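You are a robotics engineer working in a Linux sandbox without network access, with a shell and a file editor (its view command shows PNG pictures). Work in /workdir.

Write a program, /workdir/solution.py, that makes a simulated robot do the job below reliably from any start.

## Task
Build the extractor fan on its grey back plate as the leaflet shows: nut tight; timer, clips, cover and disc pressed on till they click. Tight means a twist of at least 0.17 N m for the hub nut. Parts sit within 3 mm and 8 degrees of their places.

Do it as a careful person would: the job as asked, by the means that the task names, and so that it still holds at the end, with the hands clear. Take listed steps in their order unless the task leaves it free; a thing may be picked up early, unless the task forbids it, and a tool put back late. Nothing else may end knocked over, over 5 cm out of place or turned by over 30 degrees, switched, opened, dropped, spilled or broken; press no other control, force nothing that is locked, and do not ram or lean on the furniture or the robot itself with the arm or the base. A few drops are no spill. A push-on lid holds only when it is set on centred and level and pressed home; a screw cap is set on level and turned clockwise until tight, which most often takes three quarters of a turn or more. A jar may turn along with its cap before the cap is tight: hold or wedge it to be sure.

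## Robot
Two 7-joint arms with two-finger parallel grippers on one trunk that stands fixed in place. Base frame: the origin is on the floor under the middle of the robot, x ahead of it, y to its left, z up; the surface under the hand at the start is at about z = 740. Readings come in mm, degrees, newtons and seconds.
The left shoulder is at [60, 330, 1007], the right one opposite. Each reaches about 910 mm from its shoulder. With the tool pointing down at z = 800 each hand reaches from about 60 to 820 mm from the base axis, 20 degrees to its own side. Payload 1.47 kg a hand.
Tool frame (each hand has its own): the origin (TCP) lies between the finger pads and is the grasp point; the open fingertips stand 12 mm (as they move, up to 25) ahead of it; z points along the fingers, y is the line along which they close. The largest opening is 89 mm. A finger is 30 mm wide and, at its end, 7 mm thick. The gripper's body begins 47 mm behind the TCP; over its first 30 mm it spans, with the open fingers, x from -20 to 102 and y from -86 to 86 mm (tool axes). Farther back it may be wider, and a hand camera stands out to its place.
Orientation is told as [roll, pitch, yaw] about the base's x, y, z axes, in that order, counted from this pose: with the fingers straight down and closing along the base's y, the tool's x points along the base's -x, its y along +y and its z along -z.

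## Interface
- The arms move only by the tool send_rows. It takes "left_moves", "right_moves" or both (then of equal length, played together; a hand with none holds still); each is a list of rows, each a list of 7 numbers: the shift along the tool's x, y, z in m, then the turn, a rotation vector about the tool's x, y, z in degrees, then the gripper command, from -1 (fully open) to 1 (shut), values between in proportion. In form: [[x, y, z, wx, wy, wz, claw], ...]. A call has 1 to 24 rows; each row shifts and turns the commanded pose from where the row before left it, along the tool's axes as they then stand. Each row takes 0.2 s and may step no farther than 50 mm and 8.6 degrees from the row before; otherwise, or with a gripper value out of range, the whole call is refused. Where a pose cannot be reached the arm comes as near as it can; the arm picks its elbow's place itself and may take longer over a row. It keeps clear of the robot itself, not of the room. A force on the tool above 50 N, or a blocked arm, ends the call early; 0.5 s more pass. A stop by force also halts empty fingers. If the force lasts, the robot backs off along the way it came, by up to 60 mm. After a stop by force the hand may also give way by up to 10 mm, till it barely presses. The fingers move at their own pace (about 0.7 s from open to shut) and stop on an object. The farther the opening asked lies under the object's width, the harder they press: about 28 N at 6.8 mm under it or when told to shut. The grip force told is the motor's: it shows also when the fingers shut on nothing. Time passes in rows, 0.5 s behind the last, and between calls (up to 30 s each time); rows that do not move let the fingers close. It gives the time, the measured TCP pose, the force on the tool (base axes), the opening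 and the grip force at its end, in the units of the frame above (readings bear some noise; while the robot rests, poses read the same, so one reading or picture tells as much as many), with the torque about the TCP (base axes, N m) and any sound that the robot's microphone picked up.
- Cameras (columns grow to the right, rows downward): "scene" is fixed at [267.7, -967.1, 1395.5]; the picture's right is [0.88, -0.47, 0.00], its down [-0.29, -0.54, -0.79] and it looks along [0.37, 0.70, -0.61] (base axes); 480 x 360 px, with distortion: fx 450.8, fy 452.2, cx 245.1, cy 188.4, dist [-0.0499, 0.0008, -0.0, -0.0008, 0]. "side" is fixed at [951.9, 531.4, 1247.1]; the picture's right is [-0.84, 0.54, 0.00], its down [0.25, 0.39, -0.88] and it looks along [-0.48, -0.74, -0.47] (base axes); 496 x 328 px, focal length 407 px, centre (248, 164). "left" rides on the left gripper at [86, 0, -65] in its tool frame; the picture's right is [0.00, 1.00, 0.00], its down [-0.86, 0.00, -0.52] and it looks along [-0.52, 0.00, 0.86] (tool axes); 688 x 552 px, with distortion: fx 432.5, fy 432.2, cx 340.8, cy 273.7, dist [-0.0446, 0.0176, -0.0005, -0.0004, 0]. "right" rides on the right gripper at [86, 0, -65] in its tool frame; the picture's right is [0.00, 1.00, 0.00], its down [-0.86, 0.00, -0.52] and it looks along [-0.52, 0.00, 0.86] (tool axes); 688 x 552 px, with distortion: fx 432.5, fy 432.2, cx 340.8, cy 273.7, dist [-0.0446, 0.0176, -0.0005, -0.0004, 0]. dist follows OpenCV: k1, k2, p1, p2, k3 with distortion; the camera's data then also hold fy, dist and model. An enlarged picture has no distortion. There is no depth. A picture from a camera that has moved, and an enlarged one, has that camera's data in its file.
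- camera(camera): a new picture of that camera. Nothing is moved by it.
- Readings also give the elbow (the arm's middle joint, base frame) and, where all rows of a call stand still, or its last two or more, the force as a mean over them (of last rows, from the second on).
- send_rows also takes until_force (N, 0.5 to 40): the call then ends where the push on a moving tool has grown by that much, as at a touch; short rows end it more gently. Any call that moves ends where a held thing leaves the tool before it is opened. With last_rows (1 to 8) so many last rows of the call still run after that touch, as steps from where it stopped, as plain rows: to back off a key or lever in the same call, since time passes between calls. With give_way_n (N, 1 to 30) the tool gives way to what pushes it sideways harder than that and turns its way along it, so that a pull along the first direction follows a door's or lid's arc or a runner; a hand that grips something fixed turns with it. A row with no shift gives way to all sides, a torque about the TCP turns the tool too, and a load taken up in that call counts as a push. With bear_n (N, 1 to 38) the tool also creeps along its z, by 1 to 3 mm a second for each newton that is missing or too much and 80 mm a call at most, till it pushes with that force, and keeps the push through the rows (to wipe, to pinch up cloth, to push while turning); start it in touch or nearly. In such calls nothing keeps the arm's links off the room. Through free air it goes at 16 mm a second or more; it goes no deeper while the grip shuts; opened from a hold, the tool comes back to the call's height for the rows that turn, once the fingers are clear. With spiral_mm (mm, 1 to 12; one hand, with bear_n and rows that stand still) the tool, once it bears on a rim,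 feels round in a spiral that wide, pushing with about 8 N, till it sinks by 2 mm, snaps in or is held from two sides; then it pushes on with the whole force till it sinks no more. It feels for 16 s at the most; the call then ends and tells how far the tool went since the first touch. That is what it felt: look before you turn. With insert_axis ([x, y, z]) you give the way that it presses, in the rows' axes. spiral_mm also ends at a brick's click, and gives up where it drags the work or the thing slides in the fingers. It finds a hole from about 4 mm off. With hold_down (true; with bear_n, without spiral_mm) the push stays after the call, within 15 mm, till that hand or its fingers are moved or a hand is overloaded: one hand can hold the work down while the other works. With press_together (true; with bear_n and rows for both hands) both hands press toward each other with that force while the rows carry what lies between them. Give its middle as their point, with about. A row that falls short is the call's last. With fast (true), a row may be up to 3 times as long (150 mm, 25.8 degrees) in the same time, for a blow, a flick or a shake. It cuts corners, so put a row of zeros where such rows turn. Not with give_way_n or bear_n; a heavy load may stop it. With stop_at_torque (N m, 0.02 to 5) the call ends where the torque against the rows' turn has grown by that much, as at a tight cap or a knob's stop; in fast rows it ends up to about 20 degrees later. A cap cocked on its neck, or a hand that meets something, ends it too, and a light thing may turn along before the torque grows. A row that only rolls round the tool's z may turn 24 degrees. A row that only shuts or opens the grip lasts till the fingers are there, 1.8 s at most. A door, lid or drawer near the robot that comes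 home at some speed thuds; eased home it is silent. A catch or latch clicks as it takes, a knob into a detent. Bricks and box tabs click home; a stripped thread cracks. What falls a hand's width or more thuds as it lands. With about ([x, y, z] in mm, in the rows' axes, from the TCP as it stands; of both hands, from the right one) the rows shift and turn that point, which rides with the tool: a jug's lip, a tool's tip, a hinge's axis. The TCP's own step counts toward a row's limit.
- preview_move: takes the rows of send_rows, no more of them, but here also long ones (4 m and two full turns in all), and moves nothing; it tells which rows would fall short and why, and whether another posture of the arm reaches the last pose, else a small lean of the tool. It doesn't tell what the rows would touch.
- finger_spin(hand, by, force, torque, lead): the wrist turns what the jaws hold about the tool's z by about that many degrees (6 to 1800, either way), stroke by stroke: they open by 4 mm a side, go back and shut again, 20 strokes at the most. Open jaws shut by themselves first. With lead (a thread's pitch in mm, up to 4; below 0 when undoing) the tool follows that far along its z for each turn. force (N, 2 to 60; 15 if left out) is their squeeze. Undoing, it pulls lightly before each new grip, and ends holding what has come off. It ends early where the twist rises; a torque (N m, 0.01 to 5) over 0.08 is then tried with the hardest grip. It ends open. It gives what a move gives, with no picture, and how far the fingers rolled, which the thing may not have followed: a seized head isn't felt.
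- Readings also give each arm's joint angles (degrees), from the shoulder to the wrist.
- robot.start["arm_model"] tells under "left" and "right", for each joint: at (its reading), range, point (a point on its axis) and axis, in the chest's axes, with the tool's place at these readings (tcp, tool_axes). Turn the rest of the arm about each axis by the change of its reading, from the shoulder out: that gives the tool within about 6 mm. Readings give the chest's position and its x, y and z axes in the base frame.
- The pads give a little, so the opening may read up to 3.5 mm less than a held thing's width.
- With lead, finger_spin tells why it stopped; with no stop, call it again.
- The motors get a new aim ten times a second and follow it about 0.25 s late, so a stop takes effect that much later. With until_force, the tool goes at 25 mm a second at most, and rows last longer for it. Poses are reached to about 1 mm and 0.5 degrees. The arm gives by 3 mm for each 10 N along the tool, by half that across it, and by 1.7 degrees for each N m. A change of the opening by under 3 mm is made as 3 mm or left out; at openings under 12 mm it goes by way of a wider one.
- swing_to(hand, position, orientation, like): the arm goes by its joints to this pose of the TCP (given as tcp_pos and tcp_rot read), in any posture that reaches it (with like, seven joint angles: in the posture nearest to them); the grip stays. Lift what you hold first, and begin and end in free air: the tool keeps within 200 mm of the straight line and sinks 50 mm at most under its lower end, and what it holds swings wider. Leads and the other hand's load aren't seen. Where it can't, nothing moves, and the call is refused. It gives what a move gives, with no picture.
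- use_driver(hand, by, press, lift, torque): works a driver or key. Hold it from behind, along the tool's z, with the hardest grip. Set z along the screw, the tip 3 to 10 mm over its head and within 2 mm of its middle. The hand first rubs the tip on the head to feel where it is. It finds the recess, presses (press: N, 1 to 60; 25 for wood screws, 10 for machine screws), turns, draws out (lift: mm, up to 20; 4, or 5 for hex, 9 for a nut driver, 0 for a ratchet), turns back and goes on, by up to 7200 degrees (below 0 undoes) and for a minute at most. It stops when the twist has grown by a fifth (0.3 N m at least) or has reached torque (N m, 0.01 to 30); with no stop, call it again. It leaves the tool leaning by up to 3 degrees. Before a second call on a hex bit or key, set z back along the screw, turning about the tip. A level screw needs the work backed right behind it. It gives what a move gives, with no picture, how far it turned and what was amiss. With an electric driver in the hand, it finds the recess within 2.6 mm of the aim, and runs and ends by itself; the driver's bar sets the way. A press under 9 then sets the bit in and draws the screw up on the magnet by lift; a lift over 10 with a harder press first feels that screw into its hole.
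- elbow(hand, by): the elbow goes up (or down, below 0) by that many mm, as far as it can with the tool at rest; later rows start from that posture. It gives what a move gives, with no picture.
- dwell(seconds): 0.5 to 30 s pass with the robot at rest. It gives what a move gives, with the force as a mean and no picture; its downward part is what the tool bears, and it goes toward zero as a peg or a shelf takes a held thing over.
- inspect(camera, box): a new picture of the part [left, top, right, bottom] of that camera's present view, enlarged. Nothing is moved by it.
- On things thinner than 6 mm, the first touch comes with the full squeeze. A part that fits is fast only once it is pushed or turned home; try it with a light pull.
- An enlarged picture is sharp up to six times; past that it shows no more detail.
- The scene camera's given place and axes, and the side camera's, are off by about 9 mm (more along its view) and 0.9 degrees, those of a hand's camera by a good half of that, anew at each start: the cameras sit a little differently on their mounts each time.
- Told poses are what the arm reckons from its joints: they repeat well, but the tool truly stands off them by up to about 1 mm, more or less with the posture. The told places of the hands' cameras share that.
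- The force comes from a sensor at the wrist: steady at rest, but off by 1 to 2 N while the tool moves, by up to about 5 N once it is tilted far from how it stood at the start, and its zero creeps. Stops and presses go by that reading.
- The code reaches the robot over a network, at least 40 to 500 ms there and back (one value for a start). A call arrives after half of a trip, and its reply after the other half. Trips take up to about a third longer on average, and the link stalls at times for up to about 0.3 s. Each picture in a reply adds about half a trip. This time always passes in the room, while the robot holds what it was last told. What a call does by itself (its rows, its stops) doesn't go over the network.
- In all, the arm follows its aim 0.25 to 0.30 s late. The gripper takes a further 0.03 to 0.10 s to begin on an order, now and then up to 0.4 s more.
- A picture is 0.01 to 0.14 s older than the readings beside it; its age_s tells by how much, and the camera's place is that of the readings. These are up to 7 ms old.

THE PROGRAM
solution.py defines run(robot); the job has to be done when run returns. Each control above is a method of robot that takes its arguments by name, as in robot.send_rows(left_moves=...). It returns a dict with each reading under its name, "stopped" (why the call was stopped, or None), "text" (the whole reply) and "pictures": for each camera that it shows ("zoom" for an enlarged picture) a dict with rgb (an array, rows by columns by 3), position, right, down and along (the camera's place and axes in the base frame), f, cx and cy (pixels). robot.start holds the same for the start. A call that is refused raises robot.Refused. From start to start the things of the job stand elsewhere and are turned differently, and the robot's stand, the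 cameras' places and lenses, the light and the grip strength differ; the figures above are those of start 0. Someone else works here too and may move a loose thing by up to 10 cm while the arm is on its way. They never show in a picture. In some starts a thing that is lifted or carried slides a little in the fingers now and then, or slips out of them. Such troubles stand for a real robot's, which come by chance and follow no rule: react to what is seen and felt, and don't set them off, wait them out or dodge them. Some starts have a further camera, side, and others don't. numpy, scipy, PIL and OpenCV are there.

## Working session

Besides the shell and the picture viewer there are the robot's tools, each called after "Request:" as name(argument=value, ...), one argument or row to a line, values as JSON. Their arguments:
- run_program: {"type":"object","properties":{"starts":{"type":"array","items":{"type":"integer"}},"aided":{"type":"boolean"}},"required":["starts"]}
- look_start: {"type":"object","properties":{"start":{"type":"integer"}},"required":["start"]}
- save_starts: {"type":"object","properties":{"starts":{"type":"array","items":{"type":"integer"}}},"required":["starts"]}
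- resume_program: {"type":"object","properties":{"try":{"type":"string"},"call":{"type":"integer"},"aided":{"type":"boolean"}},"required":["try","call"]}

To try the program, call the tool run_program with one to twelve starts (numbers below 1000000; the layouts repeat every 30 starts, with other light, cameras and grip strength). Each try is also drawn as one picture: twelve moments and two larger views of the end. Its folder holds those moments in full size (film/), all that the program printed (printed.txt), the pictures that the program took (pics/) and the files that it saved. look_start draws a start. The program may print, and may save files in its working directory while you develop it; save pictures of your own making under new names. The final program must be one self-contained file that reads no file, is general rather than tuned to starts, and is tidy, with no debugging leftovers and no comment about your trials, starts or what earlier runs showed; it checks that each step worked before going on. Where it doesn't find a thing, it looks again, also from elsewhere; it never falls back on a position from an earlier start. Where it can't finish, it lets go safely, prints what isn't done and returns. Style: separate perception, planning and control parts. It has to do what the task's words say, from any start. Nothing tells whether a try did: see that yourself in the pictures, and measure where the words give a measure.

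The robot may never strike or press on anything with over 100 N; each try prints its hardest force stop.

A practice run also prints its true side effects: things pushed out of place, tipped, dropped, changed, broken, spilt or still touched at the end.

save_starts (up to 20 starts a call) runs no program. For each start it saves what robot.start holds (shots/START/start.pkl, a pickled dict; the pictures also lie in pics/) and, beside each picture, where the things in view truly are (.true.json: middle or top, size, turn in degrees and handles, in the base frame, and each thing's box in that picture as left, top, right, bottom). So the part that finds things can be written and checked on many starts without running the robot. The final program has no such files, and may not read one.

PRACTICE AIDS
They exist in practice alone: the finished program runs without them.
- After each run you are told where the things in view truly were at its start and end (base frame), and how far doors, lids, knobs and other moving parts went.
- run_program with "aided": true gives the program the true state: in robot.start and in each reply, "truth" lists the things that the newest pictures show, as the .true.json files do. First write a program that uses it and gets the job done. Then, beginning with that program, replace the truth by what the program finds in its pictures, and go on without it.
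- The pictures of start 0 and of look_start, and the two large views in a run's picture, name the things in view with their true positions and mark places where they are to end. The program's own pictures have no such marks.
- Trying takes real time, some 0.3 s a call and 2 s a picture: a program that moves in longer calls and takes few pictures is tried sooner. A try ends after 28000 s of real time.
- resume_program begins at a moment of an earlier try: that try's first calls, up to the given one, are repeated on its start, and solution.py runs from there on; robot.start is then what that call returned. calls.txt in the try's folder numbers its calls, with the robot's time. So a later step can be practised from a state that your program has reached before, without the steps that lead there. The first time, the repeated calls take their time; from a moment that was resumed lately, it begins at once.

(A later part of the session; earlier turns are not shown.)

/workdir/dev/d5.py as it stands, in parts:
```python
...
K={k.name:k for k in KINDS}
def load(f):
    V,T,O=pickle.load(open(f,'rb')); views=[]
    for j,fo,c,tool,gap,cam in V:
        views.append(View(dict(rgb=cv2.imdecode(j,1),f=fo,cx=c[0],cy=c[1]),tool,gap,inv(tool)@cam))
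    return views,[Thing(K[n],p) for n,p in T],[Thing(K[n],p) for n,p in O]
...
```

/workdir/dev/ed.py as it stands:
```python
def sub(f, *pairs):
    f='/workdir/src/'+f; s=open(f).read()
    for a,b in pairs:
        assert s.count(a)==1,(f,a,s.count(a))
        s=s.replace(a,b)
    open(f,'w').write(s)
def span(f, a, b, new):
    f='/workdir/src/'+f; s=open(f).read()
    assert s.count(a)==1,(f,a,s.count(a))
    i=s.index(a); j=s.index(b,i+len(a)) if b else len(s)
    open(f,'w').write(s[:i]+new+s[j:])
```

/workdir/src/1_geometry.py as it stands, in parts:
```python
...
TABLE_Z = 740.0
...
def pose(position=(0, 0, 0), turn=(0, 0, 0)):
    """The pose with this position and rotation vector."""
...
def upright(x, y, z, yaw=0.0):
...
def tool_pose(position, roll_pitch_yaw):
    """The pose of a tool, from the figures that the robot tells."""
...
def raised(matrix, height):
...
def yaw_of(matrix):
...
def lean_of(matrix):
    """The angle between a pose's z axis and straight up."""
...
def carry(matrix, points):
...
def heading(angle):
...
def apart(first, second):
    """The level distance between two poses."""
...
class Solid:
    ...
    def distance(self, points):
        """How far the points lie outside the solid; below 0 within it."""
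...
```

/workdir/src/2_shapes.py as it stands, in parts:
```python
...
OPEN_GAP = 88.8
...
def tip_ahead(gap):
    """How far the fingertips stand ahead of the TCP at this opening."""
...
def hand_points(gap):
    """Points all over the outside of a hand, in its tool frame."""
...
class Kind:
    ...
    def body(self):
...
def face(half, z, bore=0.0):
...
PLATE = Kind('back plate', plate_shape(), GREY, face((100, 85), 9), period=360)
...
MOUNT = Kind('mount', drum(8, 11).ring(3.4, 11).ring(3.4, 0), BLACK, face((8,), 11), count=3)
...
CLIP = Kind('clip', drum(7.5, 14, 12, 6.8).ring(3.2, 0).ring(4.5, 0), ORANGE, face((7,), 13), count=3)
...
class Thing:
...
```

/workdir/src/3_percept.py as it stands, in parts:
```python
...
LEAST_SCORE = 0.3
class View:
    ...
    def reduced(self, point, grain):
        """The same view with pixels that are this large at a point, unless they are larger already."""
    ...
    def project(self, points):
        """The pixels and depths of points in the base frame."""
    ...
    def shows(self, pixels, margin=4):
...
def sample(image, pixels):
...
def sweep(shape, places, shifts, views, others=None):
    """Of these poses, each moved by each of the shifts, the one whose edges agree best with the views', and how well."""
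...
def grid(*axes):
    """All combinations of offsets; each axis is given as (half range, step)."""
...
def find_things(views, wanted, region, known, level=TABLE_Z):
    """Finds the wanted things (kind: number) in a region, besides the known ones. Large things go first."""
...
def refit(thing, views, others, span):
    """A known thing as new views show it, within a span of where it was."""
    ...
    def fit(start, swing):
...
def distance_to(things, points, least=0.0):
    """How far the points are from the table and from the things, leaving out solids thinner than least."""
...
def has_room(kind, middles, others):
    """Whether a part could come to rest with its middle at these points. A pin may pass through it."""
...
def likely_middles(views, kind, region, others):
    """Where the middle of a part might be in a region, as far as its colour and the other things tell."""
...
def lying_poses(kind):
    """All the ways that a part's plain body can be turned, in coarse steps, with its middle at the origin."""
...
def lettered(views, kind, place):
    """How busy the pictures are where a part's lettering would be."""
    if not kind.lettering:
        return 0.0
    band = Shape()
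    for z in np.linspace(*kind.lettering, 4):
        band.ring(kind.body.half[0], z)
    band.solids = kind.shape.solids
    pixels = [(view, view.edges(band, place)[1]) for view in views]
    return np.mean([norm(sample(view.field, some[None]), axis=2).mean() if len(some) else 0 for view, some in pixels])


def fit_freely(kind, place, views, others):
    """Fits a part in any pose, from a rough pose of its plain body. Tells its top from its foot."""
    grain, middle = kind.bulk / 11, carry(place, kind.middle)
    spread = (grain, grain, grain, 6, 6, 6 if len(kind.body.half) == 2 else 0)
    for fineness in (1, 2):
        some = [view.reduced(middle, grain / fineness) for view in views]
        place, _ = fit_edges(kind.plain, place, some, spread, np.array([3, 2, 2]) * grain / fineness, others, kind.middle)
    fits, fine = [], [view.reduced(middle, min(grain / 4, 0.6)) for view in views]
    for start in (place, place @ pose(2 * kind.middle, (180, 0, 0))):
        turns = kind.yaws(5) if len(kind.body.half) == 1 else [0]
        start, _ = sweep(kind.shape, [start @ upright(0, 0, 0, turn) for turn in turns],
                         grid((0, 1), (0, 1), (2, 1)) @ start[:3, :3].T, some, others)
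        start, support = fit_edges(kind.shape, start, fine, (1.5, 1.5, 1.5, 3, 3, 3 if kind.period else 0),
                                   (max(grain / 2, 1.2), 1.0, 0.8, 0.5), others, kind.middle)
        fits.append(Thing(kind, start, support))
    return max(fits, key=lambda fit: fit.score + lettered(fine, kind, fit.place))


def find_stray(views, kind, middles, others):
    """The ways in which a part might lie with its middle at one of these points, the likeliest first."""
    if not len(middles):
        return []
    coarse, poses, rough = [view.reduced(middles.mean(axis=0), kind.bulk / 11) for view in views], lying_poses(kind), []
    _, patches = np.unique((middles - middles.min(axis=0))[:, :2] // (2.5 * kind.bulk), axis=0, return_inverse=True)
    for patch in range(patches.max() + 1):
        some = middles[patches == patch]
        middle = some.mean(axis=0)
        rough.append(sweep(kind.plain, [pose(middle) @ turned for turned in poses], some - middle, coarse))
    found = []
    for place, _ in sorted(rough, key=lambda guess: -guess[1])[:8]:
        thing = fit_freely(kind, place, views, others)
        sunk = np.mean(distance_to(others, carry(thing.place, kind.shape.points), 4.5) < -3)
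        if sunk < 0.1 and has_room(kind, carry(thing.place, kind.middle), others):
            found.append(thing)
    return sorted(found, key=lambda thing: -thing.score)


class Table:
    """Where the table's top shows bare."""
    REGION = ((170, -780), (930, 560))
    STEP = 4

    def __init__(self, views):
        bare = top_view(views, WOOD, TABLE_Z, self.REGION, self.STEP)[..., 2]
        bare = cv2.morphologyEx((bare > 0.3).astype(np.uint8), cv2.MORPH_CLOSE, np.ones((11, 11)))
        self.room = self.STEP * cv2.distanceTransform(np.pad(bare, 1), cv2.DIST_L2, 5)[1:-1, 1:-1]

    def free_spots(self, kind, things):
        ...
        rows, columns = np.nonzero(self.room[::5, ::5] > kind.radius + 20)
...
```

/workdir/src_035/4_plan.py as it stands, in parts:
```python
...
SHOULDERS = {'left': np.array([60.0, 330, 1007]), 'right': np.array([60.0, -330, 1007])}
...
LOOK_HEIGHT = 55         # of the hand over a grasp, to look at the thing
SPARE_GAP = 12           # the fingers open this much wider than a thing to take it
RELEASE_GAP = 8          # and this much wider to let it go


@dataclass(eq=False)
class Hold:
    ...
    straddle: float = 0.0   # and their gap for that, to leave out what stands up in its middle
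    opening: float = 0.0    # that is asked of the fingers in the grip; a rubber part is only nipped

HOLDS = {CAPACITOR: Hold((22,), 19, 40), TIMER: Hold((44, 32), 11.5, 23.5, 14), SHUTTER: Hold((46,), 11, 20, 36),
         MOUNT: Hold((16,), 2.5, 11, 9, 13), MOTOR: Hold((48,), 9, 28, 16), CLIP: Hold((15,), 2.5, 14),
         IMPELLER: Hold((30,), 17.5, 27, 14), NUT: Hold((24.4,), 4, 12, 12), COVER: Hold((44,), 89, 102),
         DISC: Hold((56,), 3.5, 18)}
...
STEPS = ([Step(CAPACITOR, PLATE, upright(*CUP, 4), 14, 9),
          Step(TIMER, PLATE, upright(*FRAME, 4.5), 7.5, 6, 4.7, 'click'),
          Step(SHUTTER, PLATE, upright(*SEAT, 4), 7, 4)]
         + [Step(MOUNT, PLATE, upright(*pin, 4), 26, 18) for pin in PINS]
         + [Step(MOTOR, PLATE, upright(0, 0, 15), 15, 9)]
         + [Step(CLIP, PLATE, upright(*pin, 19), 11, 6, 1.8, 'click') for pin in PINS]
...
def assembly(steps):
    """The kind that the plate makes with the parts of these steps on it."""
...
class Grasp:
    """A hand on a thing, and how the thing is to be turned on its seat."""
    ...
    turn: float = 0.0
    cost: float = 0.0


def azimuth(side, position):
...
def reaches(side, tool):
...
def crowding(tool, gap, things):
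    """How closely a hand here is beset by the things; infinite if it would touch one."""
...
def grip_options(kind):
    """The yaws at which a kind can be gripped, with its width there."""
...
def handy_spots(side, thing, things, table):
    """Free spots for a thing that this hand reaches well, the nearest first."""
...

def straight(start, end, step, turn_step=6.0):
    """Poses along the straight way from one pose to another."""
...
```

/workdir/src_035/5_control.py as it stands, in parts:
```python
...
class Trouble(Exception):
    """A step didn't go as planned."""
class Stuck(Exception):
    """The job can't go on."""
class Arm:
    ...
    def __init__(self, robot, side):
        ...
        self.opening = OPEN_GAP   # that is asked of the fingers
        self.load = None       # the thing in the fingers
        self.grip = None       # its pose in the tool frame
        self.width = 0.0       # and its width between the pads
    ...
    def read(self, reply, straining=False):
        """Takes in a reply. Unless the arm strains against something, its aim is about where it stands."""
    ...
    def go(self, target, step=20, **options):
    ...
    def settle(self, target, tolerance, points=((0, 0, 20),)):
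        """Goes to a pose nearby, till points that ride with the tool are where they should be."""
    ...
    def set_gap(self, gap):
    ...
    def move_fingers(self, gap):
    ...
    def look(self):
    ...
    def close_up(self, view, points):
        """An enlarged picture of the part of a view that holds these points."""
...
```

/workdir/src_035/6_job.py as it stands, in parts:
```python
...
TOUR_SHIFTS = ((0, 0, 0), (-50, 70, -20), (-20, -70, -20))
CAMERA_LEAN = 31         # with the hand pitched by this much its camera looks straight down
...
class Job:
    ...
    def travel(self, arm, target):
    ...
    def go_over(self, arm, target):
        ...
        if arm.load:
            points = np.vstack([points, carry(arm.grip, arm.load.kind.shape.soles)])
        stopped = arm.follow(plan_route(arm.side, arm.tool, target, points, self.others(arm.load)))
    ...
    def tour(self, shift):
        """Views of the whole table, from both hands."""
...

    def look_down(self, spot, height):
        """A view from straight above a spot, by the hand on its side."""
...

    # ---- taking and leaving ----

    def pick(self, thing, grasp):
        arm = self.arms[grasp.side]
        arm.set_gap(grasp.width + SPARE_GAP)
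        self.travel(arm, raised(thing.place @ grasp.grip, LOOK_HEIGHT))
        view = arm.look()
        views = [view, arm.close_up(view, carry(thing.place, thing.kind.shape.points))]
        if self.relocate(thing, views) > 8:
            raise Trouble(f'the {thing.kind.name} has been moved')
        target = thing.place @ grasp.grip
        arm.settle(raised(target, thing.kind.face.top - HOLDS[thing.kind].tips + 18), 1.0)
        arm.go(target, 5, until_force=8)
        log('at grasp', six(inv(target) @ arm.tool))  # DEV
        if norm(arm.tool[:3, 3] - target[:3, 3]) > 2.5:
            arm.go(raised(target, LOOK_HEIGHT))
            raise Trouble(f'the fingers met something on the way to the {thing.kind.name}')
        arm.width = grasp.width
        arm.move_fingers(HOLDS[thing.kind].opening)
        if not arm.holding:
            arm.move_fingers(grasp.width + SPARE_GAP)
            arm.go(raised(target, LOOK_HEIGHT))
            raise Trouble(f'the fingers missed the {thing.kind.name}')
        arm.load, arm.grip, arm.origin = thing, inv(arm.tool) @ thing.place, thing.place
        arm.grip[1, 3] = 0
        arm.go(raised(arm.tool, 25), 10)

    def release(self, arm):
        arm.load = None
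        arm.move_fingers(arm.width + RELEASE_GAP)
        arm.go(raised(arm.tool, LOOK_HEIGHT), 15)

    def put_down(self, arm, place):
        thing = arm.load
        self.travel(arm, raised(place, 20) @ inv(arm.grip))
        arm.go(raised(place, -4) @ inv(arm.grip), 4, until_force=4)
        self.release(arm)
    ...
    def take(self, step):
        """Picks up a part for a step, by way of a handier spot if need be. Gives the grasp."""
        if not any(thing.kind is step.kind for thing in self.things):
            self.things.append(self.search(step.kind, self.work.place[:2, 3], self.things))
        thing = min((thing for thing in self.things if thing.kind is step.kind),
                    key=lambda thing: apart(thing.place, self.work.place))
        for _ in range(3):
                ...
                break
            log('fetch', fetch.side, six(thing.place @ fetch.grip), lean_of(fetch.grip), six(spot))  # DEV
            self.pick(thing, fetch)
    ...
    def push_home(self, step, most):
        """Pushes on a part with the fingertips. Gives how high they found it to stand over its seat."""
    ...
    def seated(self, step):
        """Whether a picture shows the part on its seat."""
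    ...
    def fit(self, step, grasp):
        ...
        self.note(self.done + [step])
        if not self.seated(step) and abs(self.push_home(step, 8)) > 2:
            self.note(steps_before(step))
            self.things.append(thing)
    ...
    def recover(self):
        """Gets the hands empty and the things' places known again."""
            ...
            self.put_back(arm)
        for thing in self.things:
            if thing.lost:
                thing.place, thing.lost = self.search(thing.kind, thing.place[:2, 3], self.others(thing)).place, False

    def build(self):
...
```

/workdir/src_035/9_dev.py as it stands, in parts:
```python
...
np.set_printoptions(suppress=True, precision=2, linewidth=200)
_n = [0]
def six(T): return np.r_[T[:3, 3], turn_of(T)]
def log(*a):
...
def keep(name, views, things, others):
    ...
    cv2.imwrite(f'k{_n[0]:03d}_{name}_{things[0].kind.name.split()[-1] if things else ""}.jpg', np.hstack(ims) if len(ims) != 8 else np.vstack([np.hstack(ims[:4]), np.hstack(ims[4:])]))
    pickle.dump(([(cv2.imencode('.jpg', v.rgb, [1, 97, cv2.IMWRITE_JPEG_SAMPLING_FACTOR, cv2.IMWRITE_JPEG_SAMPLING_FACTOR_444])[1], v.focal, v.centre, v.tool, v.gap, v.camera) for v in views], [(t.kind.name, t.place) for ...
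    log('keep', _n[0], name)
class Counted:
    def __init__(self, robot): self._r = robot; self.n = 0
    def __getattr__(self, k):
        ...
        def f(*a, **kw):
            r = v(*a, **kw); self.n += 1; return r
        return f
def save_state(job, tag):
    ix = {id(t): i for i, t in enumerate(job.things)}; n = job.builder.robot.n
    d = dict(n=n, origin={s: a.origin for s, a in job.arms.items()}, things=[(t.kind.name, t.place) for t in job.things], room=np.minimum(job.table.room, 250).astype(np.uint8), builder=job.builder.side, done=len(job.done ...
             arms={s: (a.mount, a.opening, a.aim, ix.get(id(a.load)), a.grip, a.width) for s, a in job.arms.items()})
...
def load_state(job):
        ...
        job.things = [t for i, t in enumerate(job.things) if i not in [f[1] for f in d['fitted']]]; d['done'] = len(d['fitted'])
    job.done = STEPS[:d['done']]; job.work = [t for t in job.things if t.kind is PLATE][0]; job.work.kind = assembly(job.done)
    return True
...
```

```bash
cd /workdir; python3 - <<'P'
import sys; sys.path.insert(0,'dev')
from ed import *
span('3_percept.py','def find_stray(','class Table:','''def nearest_views(views, point):
    """The three views that show a point best."""
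    showing = [view for view in views if view.shows(view.project(point)[0])]
    return sorted(showing, key=lambda view: view.project(point)[1] + norm(view.camera[:2, 3] - point[:2]))[:3]


def find_stray(views, kind, middles, others):
    """The ways in which a part might lie with its middle at one of these points, the likeliest first."""
    poses, guesses, found = lying_poses(kind), [], []
    patches = (middles - middles.min(axis=0, initial=np.inf))[:, :2] // (2.5 * kind.bulk)
    for patch in np.unique(patches, axis=0):
        some = middles[(patches == patch).all(axis=1)]
        middle = some.mean(axis=0)
        coarse = [view.reduced(middle, kind.bulk / 11) for view in nearest_views(views, middle)]
        if len(coarse) > 1:
            guesses.append(sweep(kind.plain, [pose(middle) @ turned for turned in poses], some - middle, coarse))
    for place, _ in sorted(guesses, key=lambda guess: -guess[1])[:8]:
        thing = fit_freely(kind, place, nearest_views(views, carry(place, kind.middle)), others)
        sunk = np.mean(distance_to(others, carry(thing.place, kind.shape.points), 4.5) < -3)
        if thing.score > LEAST_SCORE and sunk < 0.1 and has_room(kind, carry(thing.place, kind.middle), others):
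            found.append(thing)
    return sorted(found, key=lambda thing: -thing.score)


''')
sub('3_percept.py',
("key=lambda fit: fit.score + lettered(fine, kind, fit.place))","key=lambda fit: fit.score + lettered(fine, kind, fit.place) + 0.02 * fit.place[2, 2])"),
("np.mean([norm(sample(view.field, some[None]), axis=2).mean() if len(some) else 0 for view, some in pixels])","sum(norm(sample(view.field, some[None]), axis=2).mean() for view, some in pixels if len(some))"))
sub('4_plan.py',
('''    cost: float = 0.0
''','''    cost: float = 0.0
    spare: float = SPARE_GAP
'''),
('''def straight(start''','''def closing_lines(stray):
    """Tool poses from above in which the fingers would close on a part in any pose, with its width there.

    Each has its origin where the pads are to meet the part.
    """
    kind, hold, place = stray.kind, HOLDS[stray.kind], stray.place
    uphill = np.degrees(np.arctan2(place[2, 1], place[2, 0])) if len(hold.widths) == 1 else 0
    lines = [((*heading(uphill + yaw + 90), 0), (hold.tips + hold.top) / 2, width) for yaw, width in grip_options(kind)]
    lines += [((0, 0, side), hold.top / 2, hold.top) for side in (-1, 1) if hold.top < 45]
    for line, height, width in lines:
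        y = place[:3, :3] @ line
        if abs(y[2]) < 0.4:
            x = np.cross(y, (0, 0, -1)) / norm(y[:2])
            frame = place @ pose((0, 0, height))
            frame[:3, :3] = np.c_[x, y, np.cross(x, y)]
            yield frame, width


def plan_landing(kind, grip, width):
    """How to set down a part so that it comes to stand: a cost, the hand's pitch and its height over the table.

    What leans by less than its tipping angle falls onto its foot.
    """
    ups = np.c_[np.sin(np.radians(PITCHES)), 0 * PITCHES, -np.cos(np.radians(PITCHES))]
    held = inv(grip)
    sole = (carry(held, kind.shape.hull) @ ups.T).min(axis=0)
    drop = np.maximum(sole - (hand_points(round(width)) @ ups.T).min(axis=0) + 1, 0)
    lean = np.arccos(np.clip(ups @ held[:3, 2], -1, 1)) / np.arctan2(min(kind.body.half), kind.middle[2])
    costs = 3 * lean ** 2 + drop / 3 + abs(PITCHES) / 200
    best = costs.argmin()
    return costs[best], PITCHES[best], drop[best] - sole[best]


def rescue_cost(stray, tool, width, spare, others):
    """How closely the hand is beset in taking a stray part here; infinite if it would touch anything."""
    gaps = round(width), round(width + spare)
    if min(carry(tool, hand_points(gap))[:, 2].min() for gap in gaps) < TABLE_Z + 1.5:
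        return np.inf
    cost = crowding(tool, gaps[1], others)
    if cost == np.inf or crowding(tool, gaps[0], others) == np.inf:
        return np.inf
    coming = np.vstack([carry(inv(stray.place) @ raised(tool, z), hand_points(gaps[1])) for z in (0, 12, 25, 45)])
    return cost if all(solid.distance(coming).min() > 1 for solid in stray.kind.shape.solids) else np.inf


def rescue_grasps(stray, others, sides):
    """The best few ways to take a part that lies or leans anywhere, each with its landing."""
    options, grasps = [], []
    for (frame, width), pitch in itertools.product(closing_lines(stray), (-24, -12, 0, 12, 24, 36)):
        pitched = frame @ pose(turn=(0, pitch, 0))
        for offset, depth in itertools.product((-12, -6, 0, 6, 12), (10, 6.5, 4)):
            tool = pitched @ pose((-offset, 0, depth - tip_ahead(width)))
            cost, *landing = plan_landing(stray.kind, inv(stray.place) @ tool, width)
            cost += 3 * abs(frame[2, 1]) + (10 - depth) / 8 + abs(offset) / 20 + abs(pitch) / 60
            options += [(cost + (SPARE_GAP - spare) / 8, tool, width, spare, landing) for spare in (SPARE_GAP, 6)]
    for cost, tool, width, spare, landing in sorted(options, key=lambda option: option[0]):
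        able = [side for side in sides if reaches(side, tool)]
        cost += rescue_cost(stray, tool, width, spare, others) if able else np.inf
        if cost < np.inf:
            grasps += [(Grasp(side, inv(stray.place) @ tool, width, 0, cost, spare), landing) for side in able]
        if len(grasps) > 60:
            break
    return sorted(grasps, key=lambda grasp: grasp[0].cost)


def plan_rescue(stray, builder, others, table):
    """A grasp on a stray part, by either hand, and the pose over a free spot in which to let it go."""
    spots = handy_spots(builder, stray, others, table)
    for grasp, (pitch, height) in rescue_grasps(stray, others, sorted(SHOULDERS, key=lambda side: side != builder)):
        for spot in [s for s in spots if 300 + 2.5 * max(pitch, 0) < norm(s - SHOULDERS[grasp.side][:2]) < 660][:40]:
            tool = tool_pose((*spot, TABLE_Z + height), (0, pitch, azimuth(grasp.side, spot) + 180))
            tool[:2, 3] -= (tool @ inv(grasp.grip))[:2, 3] - spot
            if reaches(grasp.side, tool) and crowding(tool, grasp.width + RELEASE_GAP, others) < 1.5:
                return grasp, tool @ inv(grasp.grip)
    return None, None


def straight(start'''),
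('''RELEASE_GAP = 8          # and this much wider to let it go
''','''RELEASE_GAP = 8          # and this much wider to let it go
PITCHES = np.arange(-24, 58, 3)   # at which a hand can work on the table; above 0 its camera rises
'''))
sub('5_control.py',
('''                self.load = None
            raise''','''                self.load, thing.place = None, upright(*thing.place[:3, 3], yaw_of(thing.place))
            raise'''))
span('6_job.py','    def look_down(','    # ---- taking and leaving','''    def look_down(self, spot, height, points=None):
        """A view from straight above a spot, by the hand on its side. If points are given, it is enlarged to them."""
        arm = self.arms['left' if spot[1] > -60 and spot[1] > self.work.place[1, 3] + 150 else self.builder.side]
        offset = np.array(spot) - SHOULDERS[arm.side][:2]
        bearing = azimuth(arm.side, np.array(spot))
        position = SHOULDERS[arm.side][:2] + np.clip(norm(offset) - 40, 260, 560) * heading(bearing)
        arm.set_gap(OPEN_GAP)
        self.travel(arm, tool_pose((*position, height), (0, CAMERA_LEAN, bearing + 180)))
        view = arm.look()
        return view if points is None else arm.close_up(view, points)

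    def look_closer(self, guess, others):
        """How a part lies, from enlarged views of its ends and from above; None if it isn't there after all."""
        kind, middle = guess.kind, carry(guess.place, guess.kind.middle)
        along = heading(np.degrees(np.arctan2(*guess.place[1::-1, 2])) if 30 < lean_of(guess.place) < 150 else 90)
        around = middle + grid(*[(1, 1)] * 3) * (max(kind.bulk, kind.radius) + 8)
        views = [self.look_down(middle[:2] + offset * along, 980, around) for offset in (-130, 0, 130)]
        found = find_stray(views, kind, middle + grid((2, 1), (2, 1), (4, 2)) * kind.bulk / 5, others)
        log('closer', kind.name, [(six(t.place), lean_of(t.place).round(), round(t.score, 2)) for t in found])  # DEV
        keep('closer', views, found[:1] or [guess], others)  # DEV
        return found[0] if found and found[0].score > 0.5 else None

    def search(self, kind, spot, others):
        """Looks for a thing that has gone from a spot: from above it, from all round, then all over the table."""
        views, mistakes = [self.look_down(spot, 1010)], []
        for offset in ((0, -150), (0, 150), (-150, 0), (150, 0), None):
            views += [self.look_down(spot + offset, 1010)] if offset else self.tour(TOUR_SHIFTS[0])
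            region = spot + np.array([[-1], [1]]) * (60 * len(views) + 40) if offset else Table.REGION
            guesses = find_things(views, {kind: 1}, region, others)
            if kind.name == PLATE.name and guesses:
                return guesses[0]
            if kind in HOLDS:
                guesses += find_stray(views, kind, likely_middles(views, kind, region, others), others)
            log('guesses', kind.name, spot, [(six(t.place), round(t.score, 2)) for t in guesses])  # DEV
            keep('search', views[-2:] if len(views) == 2 else views[-1:], guesses[:1] or [Thing(kind, upright(*spot, 0))], others)  # DEV
            for guess in sorted(guesses, key=lambda guess: -guess.score)[:3]:
                if all(apart(guess.place, mistake.place) > kind.bulk / 2 for mistake in mistakes):
                    thing = self.look_closer(guess, others)
                    if thing:
                        return thing
                    mistakes.append(guess)
        raise Stuck(f'the {kind.name} is nowhere to be seen')

    def relocate(self, thing, views):
        """Updates the place of a thing that stands on the table from new views. Gives how far it has moved."""
        others = self.others(thing)
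        seen = refit(thing, views, others, 7)
        log('refit', thing.kind.name, six(inv(thing.place) @ seen.place), seen.score)  # DEV
        keep('refit', views, [seen], others)  # DEV
        if seen.score < (0.4 if thing is self.work else 0.55):
            found = find_things(views[:1], {thing.kind: 1}, thing.place[:2, 3] + [[-130], [130]], others)
            if not found or thing is not self.work and apart(found[0].place, thing.place) < 10:
                thing.lost = True
                raise Trouble(f'the {thing.kind.name} does not stand where it stood')
            seen = refit(found[0], views[:1], others, 1)
            log('moved', thing.kind.name, six(seen.place), seen.score)  # DEV
        moved = apart(thing.place, seen.place) + abs(yaw_of(inv(thing.place) @ seen.place))
        thing.place = seen.place
        return moved

''')
span('6_job.py','    def pick(','    def release(','''    def pick(self, thing, grasp):
        arm = self.approach(thing.place, grasp)
        view = arm.look()
        views = [view, arm.close_up(view, carry(thing.place, thing.kind.shape.points))]
        if self.relocate(thing, views) > 8:
            raise Trouble(f'the {thing.kind.name} has been moved')
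        self.seize(thing, thing.place, grasp)

    def approach(self, place, grasp):
        arm = self.arms[grasp.side]
        arm.set_gap(grasp.width + grasp.spare)
        self.travel(arm, raised(place @ grasp.grip, LOOK_HEIGHT))
        return arm

    def seize(self, thing, place, grasp):
        arm, target = self.arms[grasp.side], place @ grasp.grip
        arm.settle(raised(target, thing.kind.face.top - HOLDS[thing.kind].tips + 18), 1.0)
        arm.go(target, 5, until_force=8)
        log('at grasp', six(inv(target) @ arm.tool))  # DEV
        if norm(arm.tool[:3, 3] - target[:3, 3]) > 2.5:
            arm.go(raised(target, LOOK_HEIGHT))
            raise Trouble(f'the fingers met something on the way to the {thing.kind.name}')
        arm.width = grasp.width
        arm.move_fingers(grasp.width - HOLDS[thing.kind].nip if HOLDS[thing.kind].nip else 0)
        if not arm.holding:
            arm.move_fingers(grasp.width + grasp.spare)
            arm.go(raised(target, LOOK_HEIGHT))
            raise Trouble(f'the fingers missed the {thing.kind.name}')
        arm.load, arm.grip, arm.origin = thing, inv(arm.tool) @ place, place
        arm.grip[1, 3] -= carry(arm.grip, thing.kind.middle)[1]
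        arm.go(raised(arm.tool, 25), 10)

''')
sub('4_plan.py',("    opening: float = 0.0    # that is asked of the fingers in the grip; a rubber part is only nipped","    nip: float = 0.0        # a rubber part is squeezed by no more than this, to stay round"),("2.5, 11, 9, 13)","2.5, 11, 9, 3)"))
sub('6_job.py',
("carry(arm.grip, arm.load.kind.shape.soles)])","carry(arm.grip, arm.load.kind.shape.hull)])"),
("arm.go(raised(place, -4) @ inv(arm.grip), 4, until_force=4)","arm.go(raised(place, -30) @ inv(arm.grip), 4, until_force=4)"),
('''        if not any(thing.kind is step.kind for thing in self.things):
            self.things.append(self.search(step.kind, self.work.place[:2, 3], self.things))
''','''        if not any(thing.kind is step.kind for thing in self.things):
            self.things.append(Thing(step.kind, self.work.place, lost=True))
            self.recover()
'''),
('''        if not self.seated(step) and abs(self.push_home(step, 8)) > 2:
''','''        if not self.seated(step):
'''),
('''        for thing in self.things:
            if thing.lost:
                thing.place, thing.lost = self.search(thing.kind, thing.place[:2, 3], self.others(thing)).place, False
''','''        for thing, _ in itertools.product(self.things, range(4)):
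            if thing.lost:
                self.retrieve(thing)
        if any(thing.lost for thing in self.things):
            raise Trouble('a part does not come to stand')

    def retrieve(self, thing):
        """Finds a lost thing. Unless it stands on the table, it is stood there, to be looked at again."""
        others = self.others(thing)
        stray = self.search(thing.kind, thing.place[:2, 3], others)
        middle = carry(stray.place, thing.kind.middle)
        if lean_of(stray.place) < 7 and abs(stray.place[2, 3] - TABLE_Z) < 3:
            thing.place, thing.lost = upright(*middle[:2], TABLE_Z, yaw_of(stray.place)), False
            return
        thing.place = upright(*middle, yaw_of(stray.place))
        grasp, landing = plan_rescue(stray, self.builder.side, others, self.table)
        if not grasp:
            raise Trouble(f'no hand can get at the {thing.kind.name}')
        log('rescue', grasp.side, grasp.cost, grasp.width, grasp.spare, six(stray.place @ grasp.grip), 'to', six(landing), lean_of(landing), 180 - lean_of(landing @ grasp.grip))  # DEV
        arm = self.approach(stray.place, grasp)
        self.seize(thing, stray.place, grasp)
        self.put_down(arm, landing @ inv(grasp.grip @ arm.grip) if False else landing @ grasp.grip @ arm.grip)
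'''))
sub('6_job.py',("landing @ inv(grasp.grip @ arm.grip) if False else landing @ grasp.grip @ arm.grip","landing @ grasp.grip @ arm.grip"))
sub('6_job.py',("six(thing.place @ fetch.grip), lean_of(fetch.grip)","six(thing.place @ fetch.grip), 180 - lean_of(fetch.grip)"))
sub('9_dev.py',
('''            r = v(*a, **kw); self.n += 1; return r
''','''            key = [x for x in kw if x.endswith('_moves')]
            if self.drop is not None and key and len(kw[key[0]]) > 3:
                rows = kw[key[0]]; i = min(len(rows) - 1, int(self.drop[0] * len(rows)))
                rows = [list(x) for x in rows[:i + 3]]
                for x in rows[i:]: x[6] = float(np.clip((44.6 - self.drop[1] - 4) / 44.3, -1, 1))
                kw[key[0]] = rows; log('DROP at row', i); self.drop = None
            r = v(*a, **kw); self.n += 1; self.last = r; return r
'''),
("self._r = robot; self.n = 0","self._r = robot; self.n = 0; self.drop = None"),
("[(t.kind.name, t.place) for t in others]), open","[(t.kind.name, t.place) for t in others], _n[1]), open"),
("_n = [0]","_n = [0, 0]"),
("def save_state(job, tag):\n","def save_state(job, tag):\n    _n[1] = len(job.done)\n"),
("    job.done = STEPS[:d['done']];","    _n[1] = d['done']; job.done = STEPS[:d['done']];"))
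s=open('dev/d5.py').read()
s=s.replace("V,T,O=pickle.load(open(f,'rb')); views=[]","V,T,O,*D=pickle.load(open(f,'rb')); views=[]; K['back plate']=assembly(STEPS[:D[0]]) if D else PLATE")
open('dev/d5.py','w').write(s)
P
./build.sh; cd dev; cat > d14.py <<'P'
from d5 import *
import time
# the lying mount of start 5: one far view and the near views
for fs,kind in ((['k018','k019'],MOUNT),(['k068','k069'],CLIP)):
    V=[];
    for f in fs:
        v,T,O=load(f'../runs/028_start5/{f}.pkl'); V+=v[:1]
    spot=T[0].place[:2,3]; t0=time.time()
    M=likely_middles(V,kind,spot+np.array([[-160],[160]]),O); t1=time.time()
    F=find_stray(V,kind,M,O); t2=time.time()
    print(len(M),t1-t0,t2-t1,[(six(t.place).round(),lean_of(t.place).round(),round(t.score,2)) for t in F])
    st=pickle.load(open(glob.glob('../runs/028_start5/s_3_1*.pkl')[0],'rb')); table=Table.__new__(Table); table.room=st['room'].astype(float)
    g,l=plan_rescue(F[0],'right',O,table); print(time.time()-t2,g.side,g.cost,g.width,g.spare,six(F[0].place@g.grip),180-lean_of(F[0].place@g.grip),six(inv(g.grip)),six(l),lean_of(l),180-lean_of(l@g.grip))
P
python3 d14.py; python3 d3.py 2>&1 | cut -c1-250 | head
```

```text
375 0.2639014720916748 2.2265539169311523 [(array([ 347., -427.,  748.,  -98.,   -2.,   71.]), np.float64(90.0), np.float64(0.86)), (array([ 286., -319.,  749.,    0.,  -45.,   -2.]), np.float64(45.0), np.float64(0.53)), (array([ 427., -327.,  756.,  -68.,   -1.,    1.]), np.float64(68.0), np.float64(0.49)), (array([ 427., -319.,  757.,   86.,   -1.,   -1.]), np.float64(86.0), np.float64(0.47)), (array([ 197., -429.,  743.,    1.,  -64.,    0.]), np.float64(64.0), np.float64(0.45)), (array([ 191., -442.,  745.,    0.,  -31.,    0.]), np.float64(31.0), np.float64(0.39)), (array([ 284., -315.,  750.,   14.,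  -65.,   -2.]), np.float64(67.0), np.float64(0.31))]
0.5883934497833252 left 4.267314533618524 16 12 [ 340.26 -420.22  772.1   149.17  -57.83   48.47] 35.99999999999994 [  -6.57   -0.     25.24   49.13 -118.61  -24.82] [ 350.   -100.    745.56  -44.75    4.31   75.27] 41.60595581495373 11.999999999999972
187 0.24345684051513672 0.37210583686828613 [(array([ 390., -154.,  742.,    2.,    7.,   -0.]), np.float64(7.0), np.float64(0.48))]
1.5587100982666016 right 1.5258474096757066 15 12 [ 392.81 -142.54  769.01 -123.12 -124.04    7.78] 7.178693426146822 [ -11.72    0.     26.95 -125.91 -126.69    2.13] [ 390.   -120.    740.25    1.77   -0.97  -57.88] 1.934021156521289 8.537736562175269e-07
011_start0 16 23s  cove:0.80 leaflet[ 866. -277.]-94:0.55 back:0.52 nut:0.79 shut:0.69 moun:0.67 impe:0.67 time:0.67 moun:0.66 clip:0.59 clip:0.57 capa:0.56 clip:0.51 disc:0.51!2.4 moun:0.49 moto:0.45 [(0.36, 'disc'), (0.49, 'leaflet'), (0.53, 'leafl
011_start1 16 23s  cove:0.83 leaflet[698. -29.]-96:0.73 back:0.57 moun:0.77 impe:0.76!2.1 nut:0.75 moun:0.75 time:0.74 shut:0.73 moun:0.73 clip:0.69 clip:0.67 clip:0.63 disc:0.60 capa:0.60 moto:0.53 [(0.39, 'motor'), (0.56, 'leaflet'), (0.61, 'leafle
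012_start10 16 23s  leaflet[ 742. -147.]-94:0.68 cove:0.64 back:0.54 moun:0.88 impe:0.80 time:0.78 shut:0.67 disc:0.65 clip:0.65 clip:0.56 moun:0.56 nut:0.52 moun:0.50!2.2 moto:0.50!2.2 capa:0.47 clip:0.39 [(0.3, 'motor'), (0.32, 'leaflet'), (0.48, '
012_start12 16 22s  leaflet[ 718. -224.]-92:0.82 cove:0.73 back:0.54 time:0.77 impe:0.75 moun:0.74 moun:0.72 clip:0.70 moun:0.62 nut:0.60 capa:0.59 disc:0.57 clip:0.55 shut:0.50 clip:0.48 moto:0.47 [(0.33, 'disc'), (0.63, 'leaflet'), (0.66, 'leaflet'
012_start18 16 22s  cove:0.78 back:0.52 leaflet[ 814. -107.]-94:0.50 impe:0.79!2.6 clip:0.75 time:0.74 moun:0.70 clip:0.69 clip:0.69 capa:0.62 shut:0.61 moun:0.58 nut:0.57 moun:0.57 moto:0.50 disc:0.44 [(0.32, 'disc'), (0.33, 'mount'), (0.45, 'leafle
012_start27 16 22s  leaflet[ 874. -161.]-84:0.79 cove:0.71!2.5 back:0.49 impe:0.77 shut:0.70 clip:0.67 capa:0.66 moun:0.63 nut:0.62 moun:0.57 moun:0.56!2.2 clip:0.51!2.1 time:0.46 moto:0.44!2.2 disc:0.44!2.5 clip:0.42!2.5 [(0.36, 'shutter'), (0.59, '
012_start28 16 23s  leaflet[ 723. -303.]-90:0.88 cove:0.68 back:0.51!2.1 time:0.75 impe:0.69 moun:0.67!2.4 moun:0.65!2.0 nut:0.60 shut:0.59!2.0 clip:0.59!2.1 clip:0.59!2.2 moun:0.57 clip:0.56 capa:0.52 moto:0.50 disc:0.50!2.5 [(0.32, 'disc'), (0.63, 
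012_start3 16 22s  leaflet[ 700. -343.]-89:0.88 cove:0.71 back:0.52 moun:0.70 shut:0.67 time:0.65 nut:0.62 capa:0.60 moun:0.59 disc:0.58 impe:0.57 moun:0.57 clip:0.57 clip:0.55 clip:0.54 moto:0.48 [(0.35, 'shutter'), (0.62, 'leaflet'), (0.7, 'leaflet
012_start6 16 24s  leaflet[ 700. -278.]-91:0.82 cove:0.74 back:0.58 time:0.82 nut:0.78 moun:0.69 moun:0.67 impe:0.67 moun:0.66 clip:0.65 clip:0.64 shut:0.64 clip:0.63 capa:0.61 disc:0.61 moto:0.55 [(0.36, 'disc'), (0.57, 'leaflet'), (0.6, 'leaflet'),
```

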